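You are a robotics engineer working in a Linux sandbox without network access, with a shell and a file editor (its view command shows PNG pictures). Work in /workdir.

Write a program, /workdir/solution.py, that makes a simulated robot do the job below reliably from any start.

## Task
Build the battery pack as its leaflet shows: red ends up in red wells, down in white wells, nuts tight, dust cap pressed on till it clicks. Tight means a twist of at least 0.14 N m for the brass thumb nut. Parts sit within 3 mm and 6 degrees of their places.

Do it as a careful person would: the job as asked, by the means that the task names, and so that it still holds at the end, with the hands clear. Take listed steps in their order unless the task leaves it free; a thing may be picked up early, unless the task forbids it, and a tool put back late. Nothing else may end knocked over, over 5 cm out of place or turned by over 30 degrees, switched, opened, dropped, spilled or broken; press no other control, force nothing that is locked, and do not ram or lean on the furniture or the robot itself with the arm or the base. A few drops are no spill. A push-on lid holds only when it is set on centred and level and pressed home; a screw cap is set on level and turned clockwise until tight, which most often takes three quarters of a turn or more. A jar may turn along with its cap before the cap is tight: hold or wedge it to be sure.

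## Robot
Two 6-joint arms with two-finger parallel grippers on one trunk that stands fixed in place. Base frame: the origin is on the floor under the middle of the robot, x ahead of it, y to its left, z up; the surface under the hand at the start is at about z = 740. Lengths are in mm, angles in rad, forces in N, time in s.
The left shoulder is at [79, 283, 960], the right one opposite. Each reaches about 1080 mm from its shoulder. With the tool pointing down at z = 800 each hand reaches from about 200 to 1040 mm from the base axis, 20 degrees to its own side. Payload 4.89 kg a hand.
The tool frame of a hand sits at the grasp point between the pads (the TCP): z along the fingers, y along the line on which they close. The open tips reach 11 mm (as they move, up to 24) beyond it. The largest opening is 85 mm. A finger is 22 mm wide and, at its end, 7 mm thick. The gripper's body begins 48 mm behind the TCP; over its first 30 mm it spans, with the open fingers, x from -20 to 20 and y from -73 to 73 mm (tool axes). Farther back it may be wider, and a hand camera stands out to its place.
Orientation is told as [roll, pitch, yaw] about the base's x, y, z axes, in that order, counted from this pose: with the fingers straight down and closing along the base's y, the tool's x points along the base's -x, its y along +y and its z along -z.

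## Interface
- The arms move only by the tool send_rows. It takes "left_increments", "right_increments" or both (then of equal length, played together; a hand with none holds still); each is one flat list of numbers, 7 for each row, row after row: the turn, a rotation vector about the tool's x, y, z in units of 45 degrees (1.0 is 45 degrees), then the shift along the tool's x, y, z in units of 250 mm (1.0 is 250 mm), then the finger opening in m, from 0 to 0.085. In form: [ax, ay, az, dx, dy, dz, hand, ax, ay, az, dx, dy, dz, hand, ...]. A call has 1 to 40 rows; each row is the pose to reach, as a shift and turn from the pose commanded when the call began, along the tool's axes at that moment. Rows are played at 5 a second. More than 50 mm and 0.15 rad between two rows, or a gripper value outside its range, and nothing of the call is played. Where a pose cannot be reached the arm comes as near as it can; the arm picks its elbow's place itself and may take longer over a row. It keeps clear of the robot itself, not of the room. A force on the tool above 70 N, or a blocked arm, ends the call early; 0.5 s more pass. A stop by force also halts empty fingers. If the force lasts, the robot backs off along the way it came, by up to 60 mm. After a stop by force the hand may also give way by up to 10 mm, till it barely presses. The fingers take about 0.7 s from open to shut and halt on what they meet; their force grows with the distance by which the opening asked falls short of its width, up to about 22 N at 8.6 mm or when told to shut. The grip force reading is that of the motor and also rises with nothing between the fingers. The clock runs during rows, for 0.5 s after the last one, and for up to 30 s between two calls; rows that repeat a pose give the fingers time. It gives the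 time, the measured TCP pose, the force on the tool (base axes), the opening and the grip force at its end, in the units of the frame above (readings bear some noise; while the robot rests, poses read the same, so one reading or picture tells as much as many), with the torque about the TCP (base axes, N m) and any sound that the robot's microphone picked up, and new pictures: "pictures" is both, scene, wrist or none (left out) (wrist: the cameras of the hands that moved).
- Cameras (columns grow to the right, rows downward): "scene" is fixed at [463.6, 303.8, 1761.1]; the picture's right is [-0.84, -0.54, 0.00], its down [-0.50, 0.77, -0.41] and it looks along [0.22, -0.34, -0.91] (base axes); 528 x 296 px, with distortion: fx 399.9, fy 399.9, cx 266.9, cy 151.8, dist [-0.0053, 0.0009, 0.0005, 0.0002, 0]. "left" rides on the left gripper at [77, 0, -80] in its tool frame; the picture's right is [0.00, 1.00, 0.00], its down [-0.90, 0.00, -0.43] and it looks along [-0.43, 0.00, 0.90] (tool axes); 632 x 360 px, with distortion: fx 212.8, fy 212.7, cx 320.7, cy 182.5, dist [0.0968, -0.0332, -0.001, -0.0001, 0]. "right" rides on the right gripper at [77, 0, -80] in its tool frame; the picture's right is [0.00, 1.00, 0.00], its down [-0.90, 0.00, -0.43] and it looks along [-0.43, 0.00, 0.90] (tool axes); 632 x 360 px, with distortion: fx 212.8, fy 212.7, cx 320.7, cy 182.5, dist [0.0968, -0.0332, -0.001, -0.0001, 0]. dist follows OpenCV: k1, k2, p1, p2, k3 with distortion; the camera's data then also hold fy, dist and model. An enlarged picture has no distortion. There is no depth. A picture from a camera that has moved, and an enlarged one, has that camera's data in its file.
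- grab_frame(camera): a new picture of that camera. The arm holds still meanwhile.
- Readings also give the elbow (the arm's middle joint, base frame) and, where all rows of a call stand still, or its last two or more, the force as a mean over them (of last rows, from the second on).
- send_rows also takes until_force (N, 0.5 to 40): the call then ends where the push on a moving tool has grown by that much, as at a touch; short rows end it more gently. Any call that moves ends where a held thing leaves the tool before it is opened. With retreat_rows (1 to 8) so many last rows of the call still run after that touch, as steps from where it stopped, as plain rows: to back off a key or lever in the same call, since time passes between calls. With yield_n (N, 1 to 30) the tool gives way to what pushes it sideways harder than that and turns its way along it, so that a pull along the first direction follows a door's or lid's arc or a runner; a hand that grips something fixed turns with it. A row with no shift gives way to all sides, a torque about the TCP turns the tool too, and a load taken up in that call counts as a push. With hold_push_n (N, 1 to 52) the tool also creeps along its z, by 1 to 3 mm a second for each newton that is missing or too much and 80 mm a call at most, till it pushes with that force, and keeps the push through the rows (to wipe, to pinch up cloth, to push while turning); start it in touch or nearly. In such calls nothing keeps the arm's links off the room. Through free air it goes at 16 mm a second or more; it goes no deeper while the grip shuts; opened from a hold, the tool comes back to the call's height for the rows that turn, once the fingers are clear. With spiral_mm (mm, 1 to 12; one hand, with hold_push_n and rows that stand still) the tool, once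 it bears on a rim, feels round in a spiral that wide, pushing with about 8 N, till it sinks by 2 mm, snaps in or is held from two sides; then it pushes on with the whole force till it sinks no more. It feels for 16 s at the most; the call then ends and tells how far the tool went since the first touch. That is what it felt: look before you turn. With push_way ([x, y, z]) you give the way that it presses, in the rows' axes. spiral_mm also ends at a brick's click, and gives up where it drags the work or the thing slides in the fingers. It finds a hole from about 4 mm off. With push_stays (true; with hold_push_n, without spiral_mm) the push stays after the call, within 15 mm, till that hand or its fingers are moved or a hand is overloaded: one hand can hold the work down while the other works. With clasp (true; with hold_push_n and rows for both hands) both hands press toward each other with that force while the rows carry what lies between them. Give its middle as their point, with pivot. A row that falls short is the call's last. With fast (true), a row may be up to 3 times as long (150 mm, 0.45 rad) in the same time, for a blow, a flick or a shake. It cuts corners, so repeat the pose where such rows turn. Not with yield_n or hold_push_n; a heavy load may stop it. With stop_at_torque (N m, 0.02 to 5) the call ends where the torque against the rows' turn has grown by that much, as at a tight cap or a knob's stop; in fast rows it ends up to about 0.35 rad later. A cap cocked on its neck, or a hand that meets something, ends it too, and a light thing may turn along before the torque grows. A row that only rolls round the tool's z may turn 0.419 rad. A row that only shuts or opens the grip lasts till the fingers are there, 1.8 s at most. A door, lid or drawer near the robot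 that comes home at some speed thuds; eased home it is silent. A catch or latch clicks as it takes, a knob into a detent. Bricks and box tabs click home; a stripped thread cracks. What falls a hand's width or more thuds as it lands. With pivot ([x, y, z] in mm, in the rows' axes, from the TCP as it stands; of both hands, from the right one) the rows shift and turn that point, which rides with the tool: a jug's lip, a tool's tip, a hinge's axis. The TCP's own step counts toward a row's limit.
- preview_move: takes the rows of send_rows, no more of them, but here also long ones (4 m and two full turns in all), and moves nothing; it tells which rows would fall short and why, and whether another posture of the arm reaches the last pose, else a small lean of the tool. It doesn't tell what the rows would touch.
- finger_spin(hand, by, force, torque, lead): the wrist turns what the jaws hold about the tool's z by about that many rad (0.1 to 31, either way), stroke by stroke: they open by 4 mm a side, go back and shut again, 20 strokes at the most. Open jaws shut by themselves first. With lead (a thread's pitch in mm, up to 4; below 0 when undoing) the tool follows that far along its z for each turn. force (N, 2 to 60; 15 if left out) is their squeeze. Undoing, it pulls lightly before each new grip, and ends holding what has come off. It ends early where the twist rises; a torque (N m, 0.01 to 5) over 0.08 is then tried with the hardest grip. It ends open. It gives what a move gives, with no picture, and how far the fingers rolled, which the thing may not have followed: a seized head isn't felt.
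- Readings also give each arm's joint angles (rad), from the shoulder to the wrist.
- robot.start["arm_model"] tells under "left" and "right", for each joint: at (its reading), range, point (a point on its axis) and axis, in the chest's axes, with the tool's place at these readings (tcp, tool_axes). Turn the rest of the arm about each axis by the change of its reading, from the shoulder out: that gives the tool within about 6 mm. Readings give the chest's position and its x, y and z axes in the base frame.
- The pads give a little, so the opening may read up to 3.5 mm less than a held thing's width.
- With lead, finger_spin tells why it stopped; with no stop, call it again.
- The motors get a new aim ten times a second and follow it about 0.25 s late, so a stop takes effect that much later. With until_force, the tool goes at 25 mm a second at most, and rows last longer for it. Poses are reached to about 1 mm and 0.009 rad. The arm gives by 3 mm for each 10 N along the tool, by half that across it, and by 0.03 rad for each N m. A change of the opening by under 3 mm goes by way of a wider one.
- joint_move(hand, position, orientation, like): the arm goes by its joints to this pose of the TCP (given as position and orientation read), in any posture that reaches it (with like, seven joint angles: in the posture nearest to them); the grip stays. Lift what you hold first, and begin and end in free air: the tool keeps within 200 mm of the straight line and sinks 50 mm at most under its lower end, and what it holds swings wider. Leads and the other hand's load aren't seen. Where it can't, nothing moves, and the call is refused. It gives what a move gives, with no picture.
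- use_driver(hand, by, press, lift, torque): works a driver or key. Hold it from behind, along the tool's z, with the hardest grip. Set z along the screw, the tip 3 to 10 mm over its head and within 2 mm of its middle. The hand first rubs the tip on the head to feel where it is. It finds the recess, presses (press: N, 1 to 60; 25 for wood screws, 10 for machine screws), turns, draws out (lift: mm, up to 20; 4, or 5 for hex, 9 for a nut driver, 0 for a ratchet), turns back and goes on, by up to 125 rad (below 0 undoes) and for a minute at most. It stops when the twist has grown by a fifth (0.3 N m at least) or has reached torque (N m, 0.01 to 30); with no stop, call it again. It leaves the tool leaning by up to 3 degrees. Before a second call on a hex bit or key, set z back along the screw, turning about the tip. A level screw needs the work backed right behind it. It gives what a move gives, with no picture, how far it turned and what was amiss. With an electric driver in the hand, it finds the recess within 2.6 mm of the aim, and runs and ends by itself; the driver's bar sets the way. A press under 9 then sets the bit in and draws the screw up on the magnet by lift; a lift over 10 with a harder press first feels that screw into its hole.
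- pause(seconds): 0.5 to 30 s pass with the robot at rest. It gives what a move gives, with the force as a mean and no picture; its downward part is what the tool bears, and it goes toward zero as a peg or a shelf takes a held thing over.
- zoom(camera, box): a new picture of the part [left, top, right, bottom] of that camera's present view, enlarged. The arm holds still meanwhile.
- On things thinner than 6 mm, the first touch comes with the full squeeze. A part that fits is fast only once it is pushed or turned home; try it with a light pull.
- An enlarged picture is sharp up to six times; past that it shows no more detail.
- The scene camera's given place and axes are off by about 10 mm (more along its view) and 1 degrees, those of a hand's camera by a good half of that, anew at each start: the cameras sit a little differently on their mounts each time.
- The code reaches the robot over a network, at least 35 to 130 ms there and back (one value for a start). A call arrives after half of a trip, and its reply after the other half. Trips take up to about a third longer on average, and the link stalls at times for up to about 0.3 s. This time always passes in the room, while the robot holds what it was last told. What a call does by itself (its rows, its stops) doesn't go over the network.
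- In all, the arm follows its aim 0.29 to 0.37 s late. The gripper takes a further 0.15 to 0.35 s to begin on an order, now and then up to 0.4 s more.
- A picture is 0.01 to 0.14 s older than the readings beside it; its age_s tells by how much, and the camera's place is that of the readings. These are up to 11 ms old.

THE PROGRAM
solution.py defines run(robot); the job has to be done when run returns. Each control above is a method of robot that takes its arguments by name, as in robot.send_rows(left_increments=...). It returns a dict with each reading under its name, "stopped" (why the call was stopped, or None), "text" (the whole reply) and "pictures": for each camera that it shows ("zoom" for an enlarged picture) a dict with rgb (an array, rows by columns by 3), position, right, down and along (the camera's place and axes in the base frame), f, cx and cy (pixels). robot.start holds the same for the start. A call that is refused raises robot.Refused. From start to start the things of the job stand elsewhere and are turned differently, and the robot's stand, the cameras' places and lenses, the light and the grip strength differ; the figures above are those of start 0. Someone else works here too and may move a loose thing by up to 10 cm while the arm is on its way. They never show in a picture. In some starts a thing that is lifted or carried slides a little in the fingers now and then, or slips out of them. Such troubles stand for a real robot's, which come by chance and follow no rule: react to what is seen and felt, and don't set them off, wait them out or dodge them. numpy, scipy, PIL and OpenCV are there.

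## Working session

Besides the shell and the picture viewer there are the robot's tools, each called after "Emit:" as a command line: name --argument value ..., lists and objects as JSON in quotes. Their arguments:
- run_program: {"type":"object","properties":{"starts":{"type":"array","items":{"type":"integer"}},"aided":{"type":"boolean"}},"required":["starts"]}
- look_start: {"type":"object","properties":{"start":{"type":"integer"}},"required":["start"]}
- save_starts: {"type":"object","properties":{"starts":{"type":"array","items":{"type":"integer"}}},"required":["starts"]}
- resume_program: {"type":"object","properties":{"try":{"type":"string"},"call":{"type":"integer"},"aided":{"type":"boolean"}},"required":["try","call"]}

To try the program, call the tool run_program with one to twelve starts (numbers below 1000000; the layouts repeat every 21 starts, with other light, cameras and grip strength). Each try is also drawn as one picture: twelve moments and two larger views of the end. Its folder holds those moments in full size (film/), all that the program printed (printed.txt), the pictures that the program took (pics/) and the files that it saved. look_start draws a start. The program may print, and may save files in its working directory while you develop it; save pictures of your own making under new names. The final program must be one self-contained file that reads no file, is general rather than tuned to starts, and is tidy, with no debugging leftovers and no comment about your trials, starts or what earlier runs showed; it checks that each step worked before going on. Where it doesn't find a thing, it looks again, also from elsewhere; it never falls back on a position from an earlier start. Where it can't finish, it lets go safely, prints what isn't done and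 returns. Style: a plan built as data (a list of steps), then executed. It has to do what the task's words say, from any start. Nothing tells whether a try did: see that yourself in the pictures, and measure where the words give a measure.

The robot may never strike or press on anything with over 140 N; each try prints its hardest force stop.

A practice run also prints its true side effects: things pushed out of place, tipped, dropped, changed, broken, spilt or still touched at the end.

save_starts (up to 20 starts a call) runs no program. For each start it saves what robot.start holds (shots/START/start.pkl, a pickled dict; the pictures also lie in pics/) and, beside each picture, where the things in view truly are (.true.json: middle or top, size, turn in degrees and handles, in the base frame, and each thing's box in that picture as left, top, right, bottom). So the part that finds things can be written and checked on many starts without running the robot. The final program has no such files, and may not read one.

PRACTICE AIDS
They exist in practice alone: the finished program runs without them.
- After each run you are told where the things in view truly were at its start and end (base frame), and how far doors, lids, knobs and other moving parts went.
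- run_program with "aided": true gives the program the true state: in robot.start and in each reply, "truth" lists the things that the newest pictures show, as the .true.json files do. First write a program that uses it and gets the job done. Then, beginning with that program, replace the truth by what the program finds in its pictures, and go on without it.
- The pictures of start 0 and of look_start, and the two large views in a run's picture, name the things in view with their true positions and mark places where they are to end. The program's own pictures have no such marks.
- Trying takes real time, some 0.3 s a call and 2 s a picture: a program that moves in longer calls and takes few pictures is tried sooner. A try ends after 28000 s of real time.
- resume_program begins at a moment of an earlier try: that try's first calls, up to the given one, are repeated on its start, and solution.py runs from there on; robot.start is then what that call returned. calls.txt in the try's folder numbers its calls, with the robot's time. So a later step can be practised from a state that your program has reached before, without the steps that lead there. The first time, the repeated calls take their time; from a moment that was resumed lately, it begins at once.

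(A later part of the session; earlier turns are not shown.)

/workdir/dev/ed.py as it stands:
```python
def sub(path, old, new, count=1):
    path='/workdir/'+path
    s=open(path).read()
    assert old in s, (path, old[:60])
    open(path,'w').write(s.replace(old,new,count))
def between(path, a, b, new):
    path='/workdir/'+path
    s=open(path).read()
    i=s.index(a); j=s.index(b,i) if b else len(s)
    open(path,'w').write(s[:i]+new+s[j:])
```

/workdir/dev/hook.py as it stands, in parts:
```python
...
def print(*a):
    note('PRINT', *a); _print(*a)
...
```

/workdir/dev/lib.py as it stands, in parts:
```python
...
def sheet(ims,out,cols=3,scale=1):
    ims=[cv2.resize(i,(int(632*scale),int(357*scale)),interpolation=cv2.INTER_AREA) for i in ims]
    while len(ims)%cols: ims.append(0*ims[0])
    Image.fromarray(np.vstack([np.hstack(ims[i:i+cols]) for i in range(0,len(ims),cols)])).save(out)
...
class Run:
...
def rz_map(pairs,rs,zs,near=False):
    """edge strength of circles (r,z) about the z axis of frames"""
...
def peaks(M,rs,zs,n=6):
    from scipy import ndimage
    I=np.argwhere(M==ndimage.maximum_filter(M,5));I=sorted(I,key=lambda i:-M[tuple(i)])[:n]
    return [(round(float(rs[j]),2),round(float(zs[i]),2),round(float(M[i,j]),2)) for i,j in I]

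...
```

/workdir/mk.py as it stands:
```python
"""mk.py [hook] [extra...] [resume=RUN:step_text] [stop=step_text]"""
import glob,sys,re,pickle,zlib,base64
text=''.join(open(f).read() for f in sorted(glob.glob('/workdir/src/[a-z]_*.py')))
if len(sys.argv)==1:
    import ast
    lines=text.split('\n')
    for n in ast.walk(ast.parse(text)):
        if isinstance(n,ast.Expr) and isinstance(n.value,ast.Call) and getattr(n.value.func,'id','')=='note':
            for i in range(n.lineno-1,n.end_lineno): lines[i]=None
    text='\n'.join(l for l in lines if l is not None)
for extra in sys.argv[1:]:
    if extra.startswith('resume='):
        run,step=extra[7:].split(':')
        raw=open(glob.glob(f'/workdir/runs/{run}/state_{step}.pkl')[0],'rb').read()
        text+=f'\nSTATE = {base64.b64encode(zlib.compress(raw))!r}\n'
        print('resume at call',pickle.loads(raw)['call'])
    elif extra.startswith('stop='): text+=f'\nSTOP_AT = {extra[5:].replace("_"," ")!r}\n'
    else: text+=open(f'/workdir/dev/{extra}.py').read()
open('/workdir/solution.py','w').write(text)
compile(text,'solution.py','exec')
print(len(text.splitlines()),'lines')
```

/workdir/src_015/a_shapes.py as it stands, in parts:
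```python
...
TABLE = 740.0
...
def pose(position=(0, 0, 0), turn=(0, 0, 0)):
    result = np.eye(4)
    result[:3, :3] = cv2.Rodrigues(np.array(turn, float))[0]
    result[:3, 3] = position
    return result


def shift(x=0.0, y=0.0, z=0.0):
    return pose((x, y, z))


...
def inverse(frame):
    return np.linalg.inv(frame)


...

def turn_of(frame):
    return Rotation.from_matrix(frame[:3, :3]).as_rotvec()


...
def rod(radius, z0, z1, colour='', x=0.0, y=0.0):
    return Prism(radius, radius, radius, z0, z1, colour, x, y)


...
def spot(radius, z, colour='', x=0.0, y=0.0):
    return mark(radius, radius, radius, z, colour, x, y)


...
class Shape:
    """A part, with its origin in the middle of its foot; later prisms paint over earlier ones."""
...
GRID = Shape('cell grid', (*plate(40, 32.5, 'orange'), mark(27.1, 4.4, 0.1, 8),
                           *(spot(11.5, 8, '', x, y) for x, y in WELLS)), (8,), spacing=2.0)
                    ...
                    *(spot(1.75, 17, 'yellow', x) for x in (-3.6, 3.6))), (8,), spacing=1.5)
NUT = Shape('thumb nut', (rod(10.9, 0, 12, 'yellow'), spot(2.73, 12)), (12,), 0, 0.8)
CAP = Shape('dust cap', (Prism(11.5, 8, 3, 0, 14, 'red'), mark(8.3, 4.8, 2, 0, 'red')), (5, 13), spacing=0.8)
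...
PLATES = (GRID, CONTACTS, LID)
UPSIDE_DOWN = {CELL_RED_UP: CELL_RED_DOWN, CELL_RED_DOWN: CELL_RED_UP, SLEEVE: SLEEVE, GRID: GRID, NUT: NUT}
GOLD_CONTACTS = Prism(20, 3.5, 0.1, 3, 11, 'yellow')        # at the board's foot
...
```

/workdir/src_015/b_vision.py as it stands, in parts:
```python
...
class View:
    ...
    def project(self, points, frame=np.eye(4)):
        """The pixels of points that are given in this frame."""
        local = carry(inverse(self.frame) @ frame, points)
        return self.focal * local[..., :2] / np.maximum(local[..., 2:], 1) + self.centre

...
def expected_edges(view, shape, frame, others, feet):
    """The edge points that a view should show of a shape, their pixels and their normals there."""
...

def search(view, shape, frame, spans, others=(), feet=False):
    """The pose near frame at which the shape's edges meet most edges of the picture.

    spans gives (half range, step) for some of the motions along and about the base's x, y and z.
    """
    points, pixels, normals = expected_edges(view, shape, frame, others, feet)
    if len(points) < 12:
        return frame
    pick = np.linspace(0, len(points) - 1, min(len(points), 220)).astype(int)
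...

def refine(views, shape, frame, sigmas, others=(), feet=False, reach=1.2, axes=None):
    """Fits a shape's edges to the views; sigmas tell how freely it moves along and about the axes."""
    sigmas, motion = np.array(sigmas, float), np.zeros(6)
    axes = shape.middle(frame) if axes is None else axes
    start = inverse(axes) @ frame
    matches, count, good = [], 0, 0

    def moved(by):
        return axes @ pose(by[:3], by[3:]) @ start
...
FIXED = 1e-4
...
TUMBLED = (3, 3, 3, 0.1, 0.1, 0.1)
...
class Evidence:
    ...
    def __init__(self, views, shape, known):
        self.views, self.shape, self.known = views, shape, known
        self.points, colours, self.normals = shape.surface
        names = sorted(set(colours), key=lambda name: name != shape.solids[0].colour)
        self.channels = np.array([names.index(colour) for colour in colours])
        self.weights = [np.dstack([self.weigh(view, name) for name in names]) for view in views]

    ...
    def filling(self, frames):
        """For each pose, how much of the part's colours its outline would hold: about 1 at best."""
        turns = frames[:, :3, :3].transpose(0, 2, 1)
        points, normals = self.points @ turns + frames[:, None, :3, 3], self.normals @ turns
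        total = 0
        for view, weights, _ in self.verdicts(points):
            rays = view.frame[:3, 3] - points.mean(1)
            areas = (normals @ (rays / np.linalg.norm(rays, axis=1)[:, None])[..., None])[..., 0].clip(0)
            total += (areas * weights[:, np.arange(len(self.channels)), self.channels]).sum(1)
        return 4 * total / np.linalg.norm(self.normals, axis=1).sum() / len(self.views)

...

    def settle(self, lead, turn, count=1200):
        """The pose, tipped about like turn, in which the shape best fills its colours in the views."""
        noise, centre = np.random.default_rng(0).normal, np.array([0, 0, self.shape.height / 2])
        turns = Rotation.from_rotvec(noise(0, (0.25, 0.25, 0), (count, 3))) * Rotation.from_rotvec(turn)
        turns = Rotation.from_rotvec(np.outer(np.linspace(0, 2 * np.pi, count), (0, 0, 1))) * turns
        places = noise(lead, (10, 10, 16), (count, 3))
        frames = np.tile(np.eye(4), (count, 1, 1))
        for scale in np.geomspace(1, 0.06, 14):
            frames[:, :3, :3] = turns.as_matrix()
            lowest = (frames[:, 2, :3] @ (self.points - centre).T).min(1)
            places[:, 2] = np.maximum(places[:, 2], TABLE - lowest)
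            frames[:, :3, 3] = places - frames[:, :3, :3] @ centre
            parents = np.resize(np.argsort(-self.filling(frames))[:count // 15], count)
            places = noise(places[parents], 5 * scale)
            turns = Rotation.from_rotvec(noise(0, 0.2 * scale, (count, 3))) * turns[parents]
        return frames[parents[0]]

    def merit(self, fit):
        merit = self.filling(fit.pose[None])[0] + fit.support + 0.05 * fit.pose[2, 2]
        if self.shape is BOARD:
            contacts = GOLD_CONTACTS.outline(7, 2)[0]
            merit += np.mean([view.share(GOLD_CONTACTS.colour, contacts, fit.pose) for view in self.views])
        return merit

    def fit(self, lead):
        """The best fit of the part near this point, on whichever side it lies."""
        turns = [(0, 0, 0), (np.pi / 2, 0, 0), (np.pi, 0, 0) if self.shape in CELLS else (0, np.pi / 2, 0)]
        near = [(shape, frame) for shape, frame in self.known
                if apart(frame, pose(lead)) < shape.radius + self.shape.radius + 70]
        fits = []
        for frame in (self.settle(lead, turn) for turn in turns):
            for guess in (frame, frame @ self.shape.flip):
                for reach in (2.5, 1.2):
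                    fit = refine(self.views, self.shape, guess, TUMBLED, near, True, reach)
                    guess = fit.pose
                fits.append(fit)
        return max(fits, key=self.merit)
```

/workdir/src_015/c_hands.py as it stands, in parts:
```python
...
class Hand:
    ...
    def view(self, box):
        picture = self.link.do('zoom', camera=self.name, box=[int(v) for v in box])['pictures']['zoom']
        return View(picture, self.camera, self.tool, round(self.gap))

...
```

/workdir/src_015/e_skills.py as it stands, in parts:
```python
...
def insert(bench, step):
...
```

View /workdir/v/fails.png

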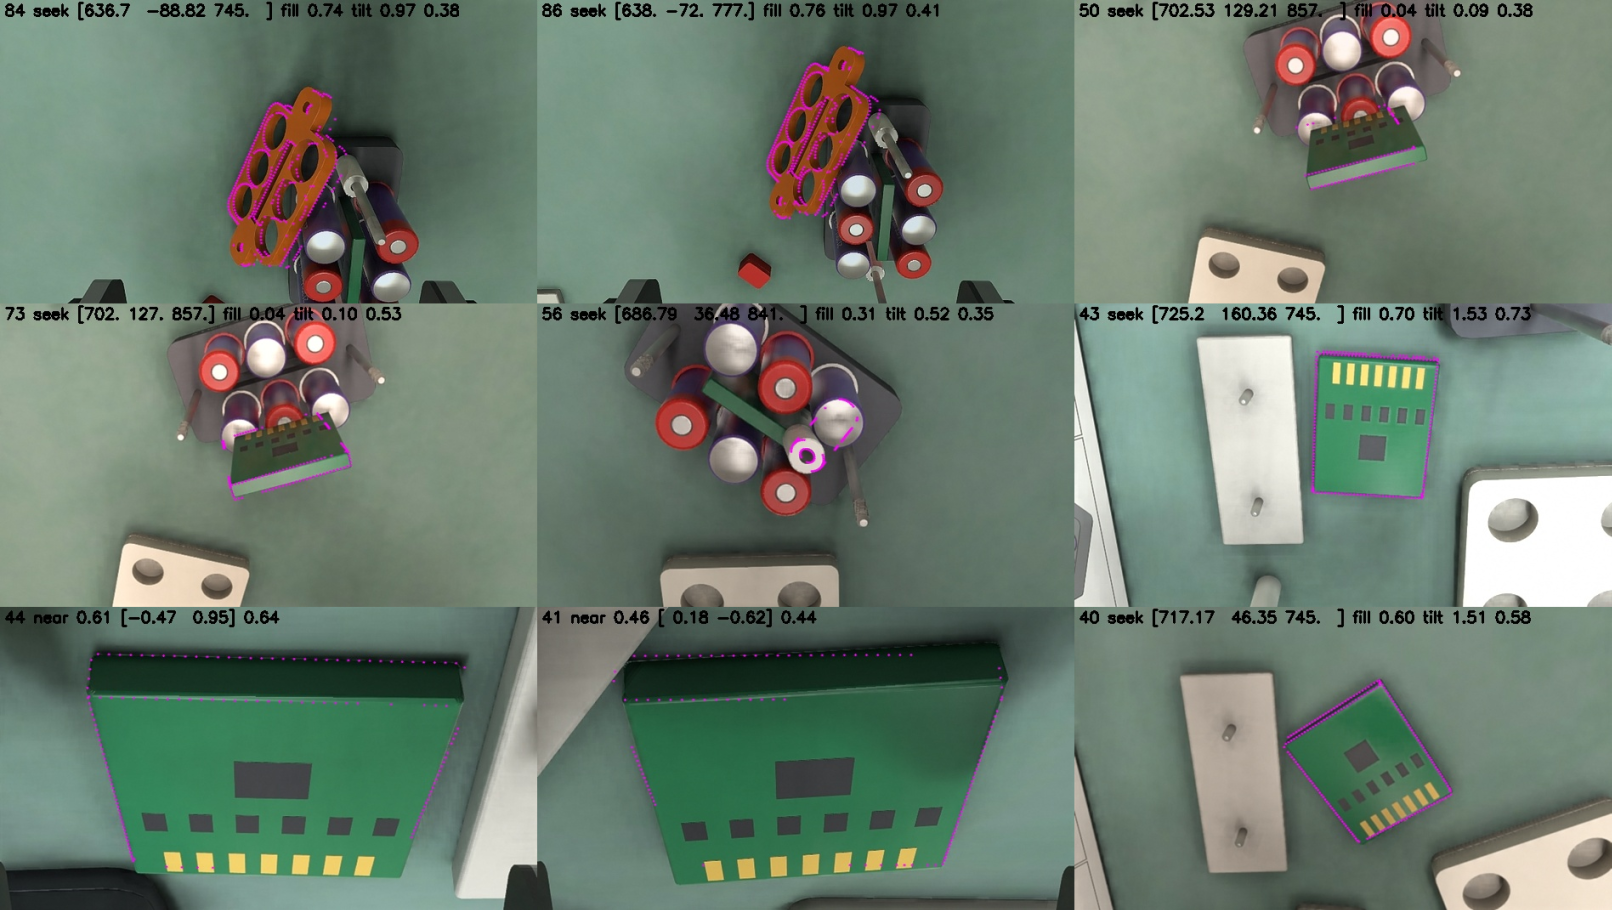

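```bash
cd /workdir
cd dev; cat > n1.py <<'E'
from lib import *
R=Run('016_start7')
f=pose((521.15,-18.95,740))
pairs=[(R[i],f) for i in (157,158,159,160,167,168)]
rs=np.arange(2,12.5,0.05);zs=np.arange(6,15,0.1)
M=rz_map(pairs,rs,zs);print(peaks(M,rs,zs,8))
E
python3 n1.py; cd ..; python3 - <<'E'
import sys; sys.path.insert(0,'dev')
from ed import *
between('src/b_vision.py','def search(view','def refine(views','''class Outline:
    """The edges that a view should show of a shape, to judge poses that are some steps from this one."""

    def __init__(self, view, shape, frame, others, feet, step):
        points, _, normals = expected_edges(view, shape, frame, others, feet)
        pick = np.linspace(0, len(points) - 1, min(len(points), 220)).astype(int)
        self.view, self.points, normals = view, points[pick], normals[pick].astype(np.float32)
        blur = max(0.8, 0.3 * step * view.focal / np.linalg.norm(frame[:3, 3] - view.frame[:3, 3]))
        image = cv2.GaussianBlur(view.smooth, (0, 0), blur)
        du, dv = (cv2.Sobel(image, cv2.CV_32F, *order) * blur / 8 for order in ((1, 0), (0, 1)))
        self.tensor = np.dstack([(du * du).sum(2), 2 * (du * dv).sum(2), (dv * dv).sum(2)])
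        self.weights = np.c_[normals[:, 0] ** 2, normals[:, 0] * normals[:, 1], normals[:, 1] ** 2]

    def scores(self, frames):
        """For each pose, the share of the outline that meets edges of the picture."""
        if len(self.points) < 12:
            return np.zeros(len(frames))
        at = self.view.project(carry_all(frames, self.points)).astype(np.float32)
        across = (cv2.remap(self.tensor, at, None, cv2.INTER_LINEAR) * self.weights).sum(2).clip(0)
        return (across / (across + 0.02 ** 2)).mean(1)


def search(view, shape, frame, spans, others=()):
    """The pose near frame at which the shape's edges meet most edges of the picture.

    spans gives (half range, step) for some of the motions along and about the base's x, y and z.
    """
    outline = Outline(view, shape, frame, others, False, min(step for k, (_, step) in spans.items() if k < 3))
    axes = [np.linspace(-spans[k][0], spans[k][0], 2 * round(spans[k][0] / spans[k][1]) + 1)
            if k in spans else [0.0] for k in range(6)]
    shifts = np.array([pose(by) for by in itertools.product(*axes[:3])])
    middle = shape.middle(frame)
    best, best_score = frame, 0
    for turn in itertools.product(*axes[3:]):
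        frames = shifts @ (middle @ pose(turn=turn) @ inverse(middle) @ frame)
        scores = outline.scores(frames)
        if scores.max() > best_score:
            best, best_score = frames[scores.argmax()], scores.max()
    return best


''')
sub('src/a_shapes.py','def turn_of(frame):','''def carry_all(frames, points):
    """For each of many poses, a row of the carried points."""
    return points @ frames[:, :3, :3].transpose(0, 2, 1) + frames[:, None, :3, 3]


def turn_of(frame):''')
sub('src/b_vision.py','''        turns = frames[:, :3, :3].transpose(0, 2, 1)
        points, normals = self.points @ turns + frames[:, None, :3, 3], self.normals @ turns
''','''        points, normals = carry_all(frames, self.points), self.normals @ frames[:, :3, :3].transpose(0, 2, 1)
''')
between('src/b_vision.py','    def settle(self','    def merit(self','''    def evolve(self, score, places, turns, scales):
        """Breeds poses, given by their middles and turns, for the best score; returns that one."""
        centre, count = np.array([0, 0, self.shape.height / 2]), len(places)
        frames = np.tile(np.eye(4), (count, 1, 1))
        for scale in scales:
            places = self.noise(places, 5 * scale)
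            turns = Rotation.from_rotvec(self.noise(0, 0.2 * scale, (count, 3))) * turns
            frames[:, :3, :3] = turns.as_matrix()
            lowest = (frames[:, 2, :3] @ (self.points - centre).T).min(1)
            places[:, 2] = np.maximum(places[:, 2], TABLE - lowest)
            frames[:, :3, 3] = places - frames[:, :3, :3] @ centre
            parents = np.resize(np.argsort(-score(frames))[:count // 15], count)
            places, turns = places[parents], turns[parents]
        return frames[parents[0]]

    def settle(self, lead, turn, count=1200):
        """The pose, tipped about like turn, in which the shape best fills its colours in the views."""
        turns = Rotation.from_rotvec(np.outer(np.linspace(0, 2 * np.pi, count), (0, 0, 1)))
        return self.evolve(self.filling, self.noise(lead, (9, 9, 15), (count, 3)),
                           turns * Rotation.from_rotvec(turn), np.geomspace(1.2, 0.15, 11))

    def sharpen(self, frame, others, count=450):
        """The fit near this pose in which the shape's edges meet those of the views."""
        for step, scales in ((2.5, (0.8, 0.6, 0.4, 0.3)), (1.0, (0.3, 0.2, 0.15, 0.1))):
            outlines = [Outline(view, self.shape, frame, others, True, step) for view in self.views]
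            frame = self.evolve(lambda frames: self.filling(frames)
                                + 2 * np.mean([outline.scores(frames) for outline in outlines], axis=0),
                                np.tile(self.shape.middle(frame)[:3, 3], (count, 1)),
                                Rotation.from_matrix(frame[:3, :3]), scales)
        return refine(self.views, self.shape, frame, TUMBLED, others, True)

''')
between('src/b_vision.py','        fits = []\n        for frame in (self.settle',None,'''        frames = [self.settle(lead, turn) for turn in turns]
        fits = [self.sharpen(frame @ flip, near) for frame in frames for flip in (np.eye(4), self.shape.flip)]
        for _ in range(3):
            fits.append(self.sharpen(max(fits, key=self.merit).pose, near))
        return max(fits, key=self.merit)
''')
sub('src/b_vision.py',"        self.points, colours, self.normals = shape.surface\n","        self.noise = np.random.default_rng(0).normal\n        self.points, colours, self.normals = shape.surface\n")
E
grep -n "search(" src/*.py | head; cd dev; time OMP_NUM_THREADS=1 python3 k4.py '' 016_start0 016_start3 016_start6 016_start7 016_start8 016_start9 | sed -E 's/ leads.*\|/ |/' | cut -c1-150
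```

```text
[(2.95, 13.1, 0.97), (3.35, 14.3, 0.96), (10.45, 11.2, 0.88), (7.9, 12.9, 0.84), (7.45, 14.2, 0.81), (7.8, 14.9, 0.79), (9.65, 14.1, 0.63), (9.25, 14.9, 0.63)]
src/b_vision.py:213:def search(view, shape, frame, spans, others=()):
src/b_vision.py:299:    fits = [free_fit(view, search(view, CASE, guess, spans)) for view, guess in zip(views, guesses)]
src/d_bench.py:255:                guess = search(view, stack, guess, spans, others(guess, PLATES))
src/d_bench.py:284:            guess = search(view, shape, shift(z=TABLE + z - guess[2, 3]) @ guess, spans, others)
src/d_bench.py:319:        raised = search(views[0], shape, expected, {0: (1, 1), 1: (1, 1), 2: (16, 1)}, self.pack)
016_start0 v40 cell [697.  -2. 751.] 90 off 66 | v40 fit [-0.3, -0.4, -0.9] 89 sup 0.78 fill 0.97 t 22
016_start3 v40 cell [609. -19. 775.] 0 off 2 | v40 fit [-0.1, -0.2, -0.6] 0 sup 0.81 fill 0.31 t 22
016_start3 v74 monitor board [714. 147. 743.] 90 off 53 | v74 fit [-0.3, 0.8, 1.8] 88 sup 0.76 fill 0.70 t 21
016_start0 v52 cell [804. -12. 775.] 0 off 1 | v56 fit [-0.2, -0.0, -0.2] 0 sup 0.79 fill 0.34 t 23
016_start6 v46 cell [593.  30. 751.] 90 off 61 | v46 fit [-0.6, -0.8, 0.1] 90 sup 0.84 fill 1.04 t 17
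016_start0 v90 monitor board [ 598. -160.  748.] 81 off 72 | v90 fit [4.1, -4.5, 26.1] 35 sup 0.34 fill 0.26 t 19
016_start6 v76 monitor board [729.  63. 772.] 0 off 5 | v76 fit [-0.6, -0.8, 0.6] 0 sup 0.73 fill 0.06 t 20
016_start0 v114 sleeve [600.  15. 776.] 0 off 9 | v114 fit [0.4, 0.3, -0.5] 0 sup 0.82 fill 0.20 t 19
016_start6 v108 sleeve [688.  40. 825.] 9 off 5 | v108 fit [-5.8, -3.9, 1.7] 18 sup 0.41 fill 0.30 t 15
016_start0 v132 sleeve [ 572. -149.  747.] 90 off 82 | v132 fit [-0.1, 0.1, -0.8] 90 sup 0.85 fill 0.97 t 13
016_start7 v28 cell [569.  82. 775.] 180 off 4 | v28 fit [0.1, 0.9, 0.6] 180 sup 0.83 fill 0.21 t 15
016_start0 v160 cell grid [635. -84. 771.] 62 off 15 | v178 fit [-0.8, -0.1, -0.0] 63 sup 0.87 fill 0.78 t 18
016_start7 v82 sleeve [529.  55. 747.] 90 off 37 | v82 fit [-0.0, 0.9, 0.5] 91 sup 0.66 fill 1.00 t 13
016_start8 v62 cell [612.  12. 775.] 0 off 1 | v62 fit [0.7, -0.7, 0.1] 0 sup 0.81 fill 0.28 t 15
016_start7 v100 sleeve [902. 217. 747.] 90 off 23 | v100 fit [-0.7, 1.3, -0.4] 90 sup 0.77 fill 0.97 t 16
016_start8 v84 monitor board [693. 127. 847.] 0 off 5 | v106 fit [0.1, 0.3, -0.3] 0 sup 0.82 fill 0.04 t 14
016_start8 v220 sleeve [825.  57. 756.] 0 off 71 | v220 fit [12.4, 71.7, -0.7] 1 sup 0.83 fill 0.33 t 11
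016_start7 v118 cell grid [ 539. -200.  744.] 0 off 11 | v118 fit [-0.4, -0.1, -0.3] 0 sup 0.94 fill 1.65 t 17
016_start8 v269 sleeve [654. 103. 776.] 0 off 12 | v273 fit [7.8, 5.5, 27.3] 41 sup 0.33 fill 0.10 t 12
016_start7 v136 contact board [476. -39. 757.] 17 off 5 | v136 fit [-0.2, 0.1, 0.2] 17 sup 0.91 fill 1.16 t 19
016_start9 v64 monitor board [706.  51. 743.] 90 off 63 | v64 fit [-0.7, 0.4, 1.0] 89 sup 0.79 fill 0.66 t 14
016_start7 v160 thumb nut [521. -19. 746.] 180 off 41 | v160 fit [0.3, 0.8, -2.2] 2 sup 0.68 fill 1.01 t 14
016_start7 v182 thumb nut [497.  25. 837.] 180 off 3 | v182 fit [-0.1, 0.8, -2.0] 3 sup 0.68 fill 1.01 t 14
real	3m54.043s
user	5m22.788s
sys	1m25.624s
```

```bash
cd /workdir/dev; grep -A4 "INJECT monitor" ../runs/016_start0/log.txt | cut -c1-170; cat > k5.py <<'E'
from lib import *
ims=[]
for run,j in (('016_start0',90),('016_start8',273),('016_start6',108)):
    R=Run(run)
    ims+=[R[n].rgb for n in range(j-3,j+1)]
sheet(ims,'/workdir/v/k5.png',4,0.62)
E
python3 k5.py
```

```text
 718.2 c351 INJECT monitor board [584.86 -88.9 ] 23.598909338489
 718.2 c351 PRINT monitor board: the monitor board slipped out of the fingers
 774.6 c377 #48 v90 seek [ 611.86 -172.9   753.  ] fill 0.35 tilt 1.39 sup 0.78/807 at [ 598.9  -128.93  741.69] d [-12.96  43.97 -11.31] [  -2.47 -114.28  136.53]
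 774.6 c377   truth [(598, -160, 748, 178, 81)]
 774.6 c377   found [ 597.52 -160.4   747.32] 80.0 True
```

View /workdir/v/k5.png

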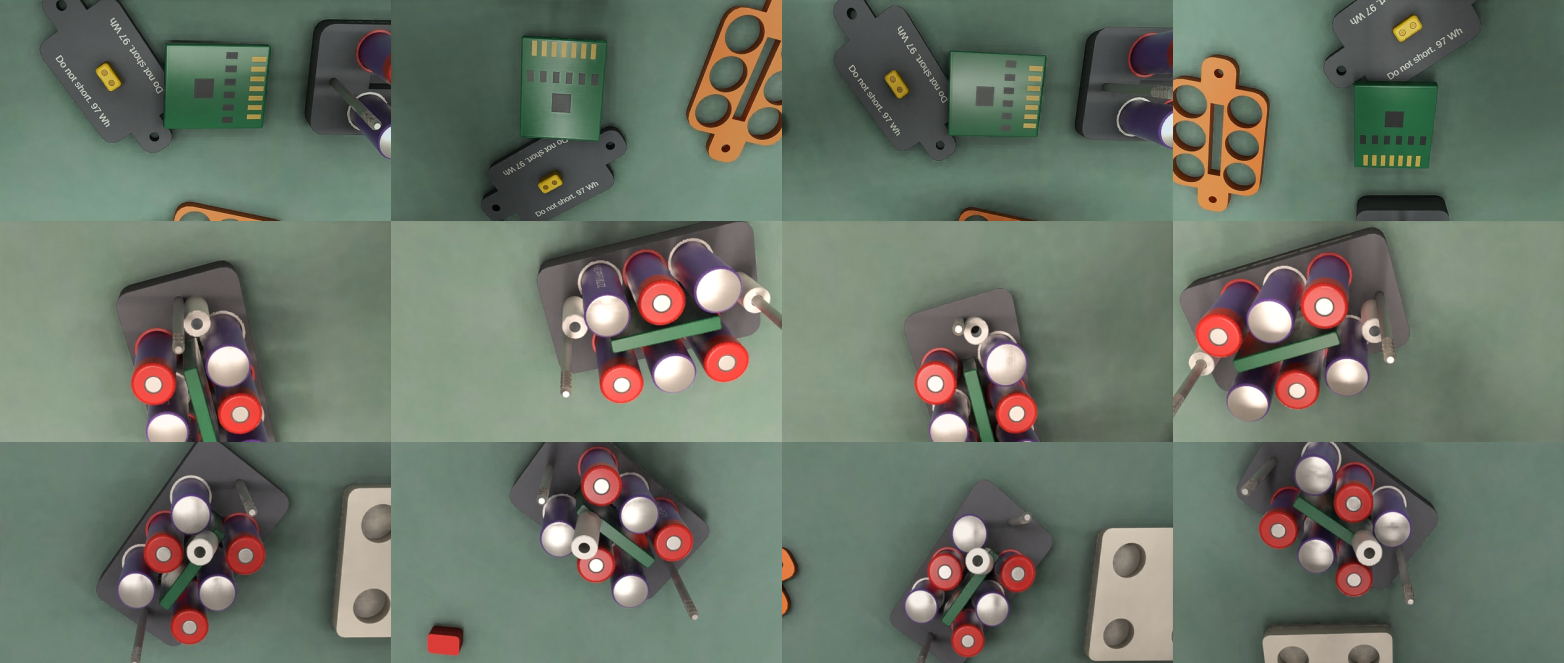

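```bash
cd /workdir; python3 - <<'E'
import sys; sys.path.insert(0,'dev')
from ed import *
sub('src/b_vision.py','def evolve(self, score, places, turns, scales):','def evolve(self, score, places, turns, scales, tipping=0.2):')
sub('src/b_vision.py','self.noise(0, 0.2 * scale, (count, 3))','scale * self.noise(0, (tipping, tipping, 0.2), (count, 3))')
between('src/b_vision.py','    def settle(self','    def sharpen(self','''    def settle(self, lead, turn, tipping, count=900):
        """The pose, tipped about like turn, in which the shape best fills its colours in the views."""
        turns = Rotation.from_rotvec(np.outer(np.linspace(0, 2 * np.pi, count), (0, 0, 1)))
        return self.evolve(self.filling, self.noise(lead, (9, 9, 15), (count, 3)),
                           turns * Rotation.from_rotvec(turn), np.geomspace(1.2, 0.2, 9), tipping)

''')
between('src/b_vision.py','        frames = [self.settle(lead, turn) for',None,'''        fits = [self.sharpen(self.settle(lead, turn, tipping), near) for turn in turns for tipping in (0, 0.2)]
        for flip in (np.eye(4), self.shape.flip) * 2:
            fits.append(self.sharpen(max(fits, key=self.merit).pose @ flip, near))
        return max(fits, key=self.merit)
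''')
sub('src/a_shapes.py',"NUT = Shape('thumb nut', (rod(10.9, 0, 12, 'yellow'), spot(2.73, 12)), (12,), 0, 0.8)",
"NUT = Shape('thumb nut', (rod(10.9, 3, 12, 'yellow'), rod(7.8, 0, 3, 'yellow'),\n                          spot(2.73, 12), spot(3.3, 0, 'yellow')), (12,), 0, 0.8)")
sub('src/a_shapes.py',", GRID: GRID, NUT: NUT}",", GRID: GRID}")
E
cd dev; cat > n1.py <<'E'
from lib import *
R=Run('016_start7')
f=pose((521.4,-18.7,740))
for ids in ((167,),(168,),(157,158,159,160),(157,158,159,160,167,168)):
    V=[R[i] for i in ids]
    for r,z in((7.8,12),(3.3,12),(10.9,9)):
        pass
V=[R[i] for i in (157,158,159,160,167,168)]
for rc,h,rh in itertools.product((7.5,7.8,8.0),(2.5,3,3.5),(3.0,3.3,3.5)):
    S=Shape('n',(rod(10.9,h,12,'yellow'),rod(rc,0,h,'yellow'),spot(2.73,12),spot(rh,0)),(12,),0,0.8)
    g=f@shift(z=12)@pose(turn=(np.pi,0,0))
    fit=refine(V,S,g,(2,2,1,FIXED,FIXED,FIXED),(),True)
    print(rc,h,rh,round(fit.support,2),fit.pose[:3,3].round(1),end=' | ')
E
python3 n1.py;  time OMP_NUM_THREADS=1 python3 k4.py 'board|sleeve|nut|grid' 016_start0 016_start6 016_start7 016_start8 | sed -E 's/ leads.*\|/ |/' | cut -c1-150
```

```text
7.5 2.5 3.0 0.6 [521.3 -18.5 752.7] | 7.5 2.5 3.3 0.61 [521.2 -18.4 752.9] | 7.5 2.5 3.5 0.61 [521.1 -18.3 752.8] | 7.5 3 3.0 0.6 [521.2 -18.5 753. ] | 7.5 3 3.3 0.62 [521.1 -18.3 752.9] | 7.5 3 3.5 0.63 [521.1 -18.3 752.8] | 7.5 3.5 3.0 0.61 [521.2 -18.5 753.2] | 7.5 3.5 3.3 0.64 [521.1 -18.3 753. ] | 7.5 3.5 3.5 0.66 [521.  -18.3 753. ] | 7.8 2.5 3.0 0.59 [521.2 -18.6 752.8] | 7.8 2.5 3.3 0.6 [521.2 -18.5 752.8] | 7.8 2.5 3.5 0.59 [521.2 -18.4 752.8] | 7.8 3 3.0 0.6 [521.2 -18.5 752.9] | 7.8 3 3.3 0.61 [521.2 -18.5 752.9] | 7.8 3 3.5 0.61 [521.2 -18.4 752.9] | 7.8 3.5 3.0 0.6 [521.2 -18.5 753. ] | 7.8 3.5 3.3 0.62 [521.1 -18.4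 752.9] | 7.8 3.5 3.5 0.64 [521.1 -18.4 752.9] | 8.0 2.5 3.0 0.56 [521.2 -18.4 752.2] | 8.0 2.5 3.3 0.57 [521.1 -18.2 752. ] | 8.0 2.5 3.5 0.56 [521.1 -18.1 752. ] | 8.0 3 3.0 0.55 [521.1 -18.3 752.2] | 8.0 3 3.3 0.57 [521.1 -18.2 752.3] | 8.0 3 3.5 0.58 [521.1 -18.2 752.3] | 8.0 3.5 3.0 0.54 [521.2 -18.4 752.4] | 8.0 3.5 3.3 0.58 [521.1 -18.3 752.6] | 8.0 3.5 3.5 0.6 [521.1 -18.2 752.6] | 016_start0 v90 monitor board [ 598. -160.  748.] 81 off 72 | v90 fit [-0.5, -0.4, -0.7] 80 sup 0.77 fill 0.49 t 19
016_start6 v76 monitor board [729.  63. 772.] 0 off 5 | v76 fit [-0.6, -0.9, -0.6] 0 sup 0.68 fill 0.05 t 20
016_start0 v114 sleeve [600.  15. 776.] 0 off 9 | v114 fit [0.4, 0.3, -0.5] 0 sup 0.82 fill 0.20 t 24
016_start6 v108 sleeve [688.  40. 825.] 9 off 5 | v108 fit [0.5, -0.8, 0.4] 9 sup 0.92 fill 0.19 t 25
016_start7 v82 sleeve [529.  55. 747.] 90 off 37 | v82 fit [-0.0, 1.0, 0.5] 91 sup 0.66 fill 1.00 t 13
016_start0 v132 sleeve [ 572. -149.  747.] 90 off 82 | v132 fit [-0.1, 0.1, -0.8] 90 sup 0.85 fill 0.97 t 17
016_start7 v100 sleeve [902. 217. 747.] 90 off 23 | v100 fit [-0.7, 1.2, -0.5] 90 sup 0.76 fill 0.97 t 13
016_start0 v160 cell grid [635. -84. 771.] 62 off 15 | v178 fit [-0.8, -0.1, -0.0] 63 sup 0.87 fill 0.78 t 19
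016_start7 v118 cell grid [ 539. -200.  744.] 0 off 11 | v118 fit [-0.4, -0.1, -0.3] 0 sup 0.94 fill 1.65 t 17
016_start8 v84 monitor board [693. 127. 847.] 0 off 5 | v106 fit [0.1, 0.2, -0.3] 0 sup 0.82 fill 0.04 t 14
016_start8 v220 sleeve [825.  57. 756.] 0 off 71 | v220 fit [12.4, 71.7, -0.7] 0 sup 0.82 fill 0.33 t 11
016_start7 v136 contact board [476. -39. 757.] 17 off 5 | v136 fit [-0.2, 0.1, 0.2] 17 sup 0.91 fill 1.16 t 16
016_start8 v269 sleeve [654. 103. 776.] 0 off 12 | v273 fit [0.1, 0.3, 0.1] 1 sup 0.91 fill 0.07 t 12
016_start7 v160 thumb nut [521. -19. 746.] 180 off 41 | v160 fit [-0.0, 0.7, 1.0] 180 sup 0.74 fill 1.38 t 14
016_start7 v182 thumb nut [497.  25. 837.] 180 off 3 | v182 fit [0.1, 0.5, 1.0] 177 sup 0.72 fill 1.39 t 14
real	2m25.826s
user	3m29.714s
sys	0m45.397s
```

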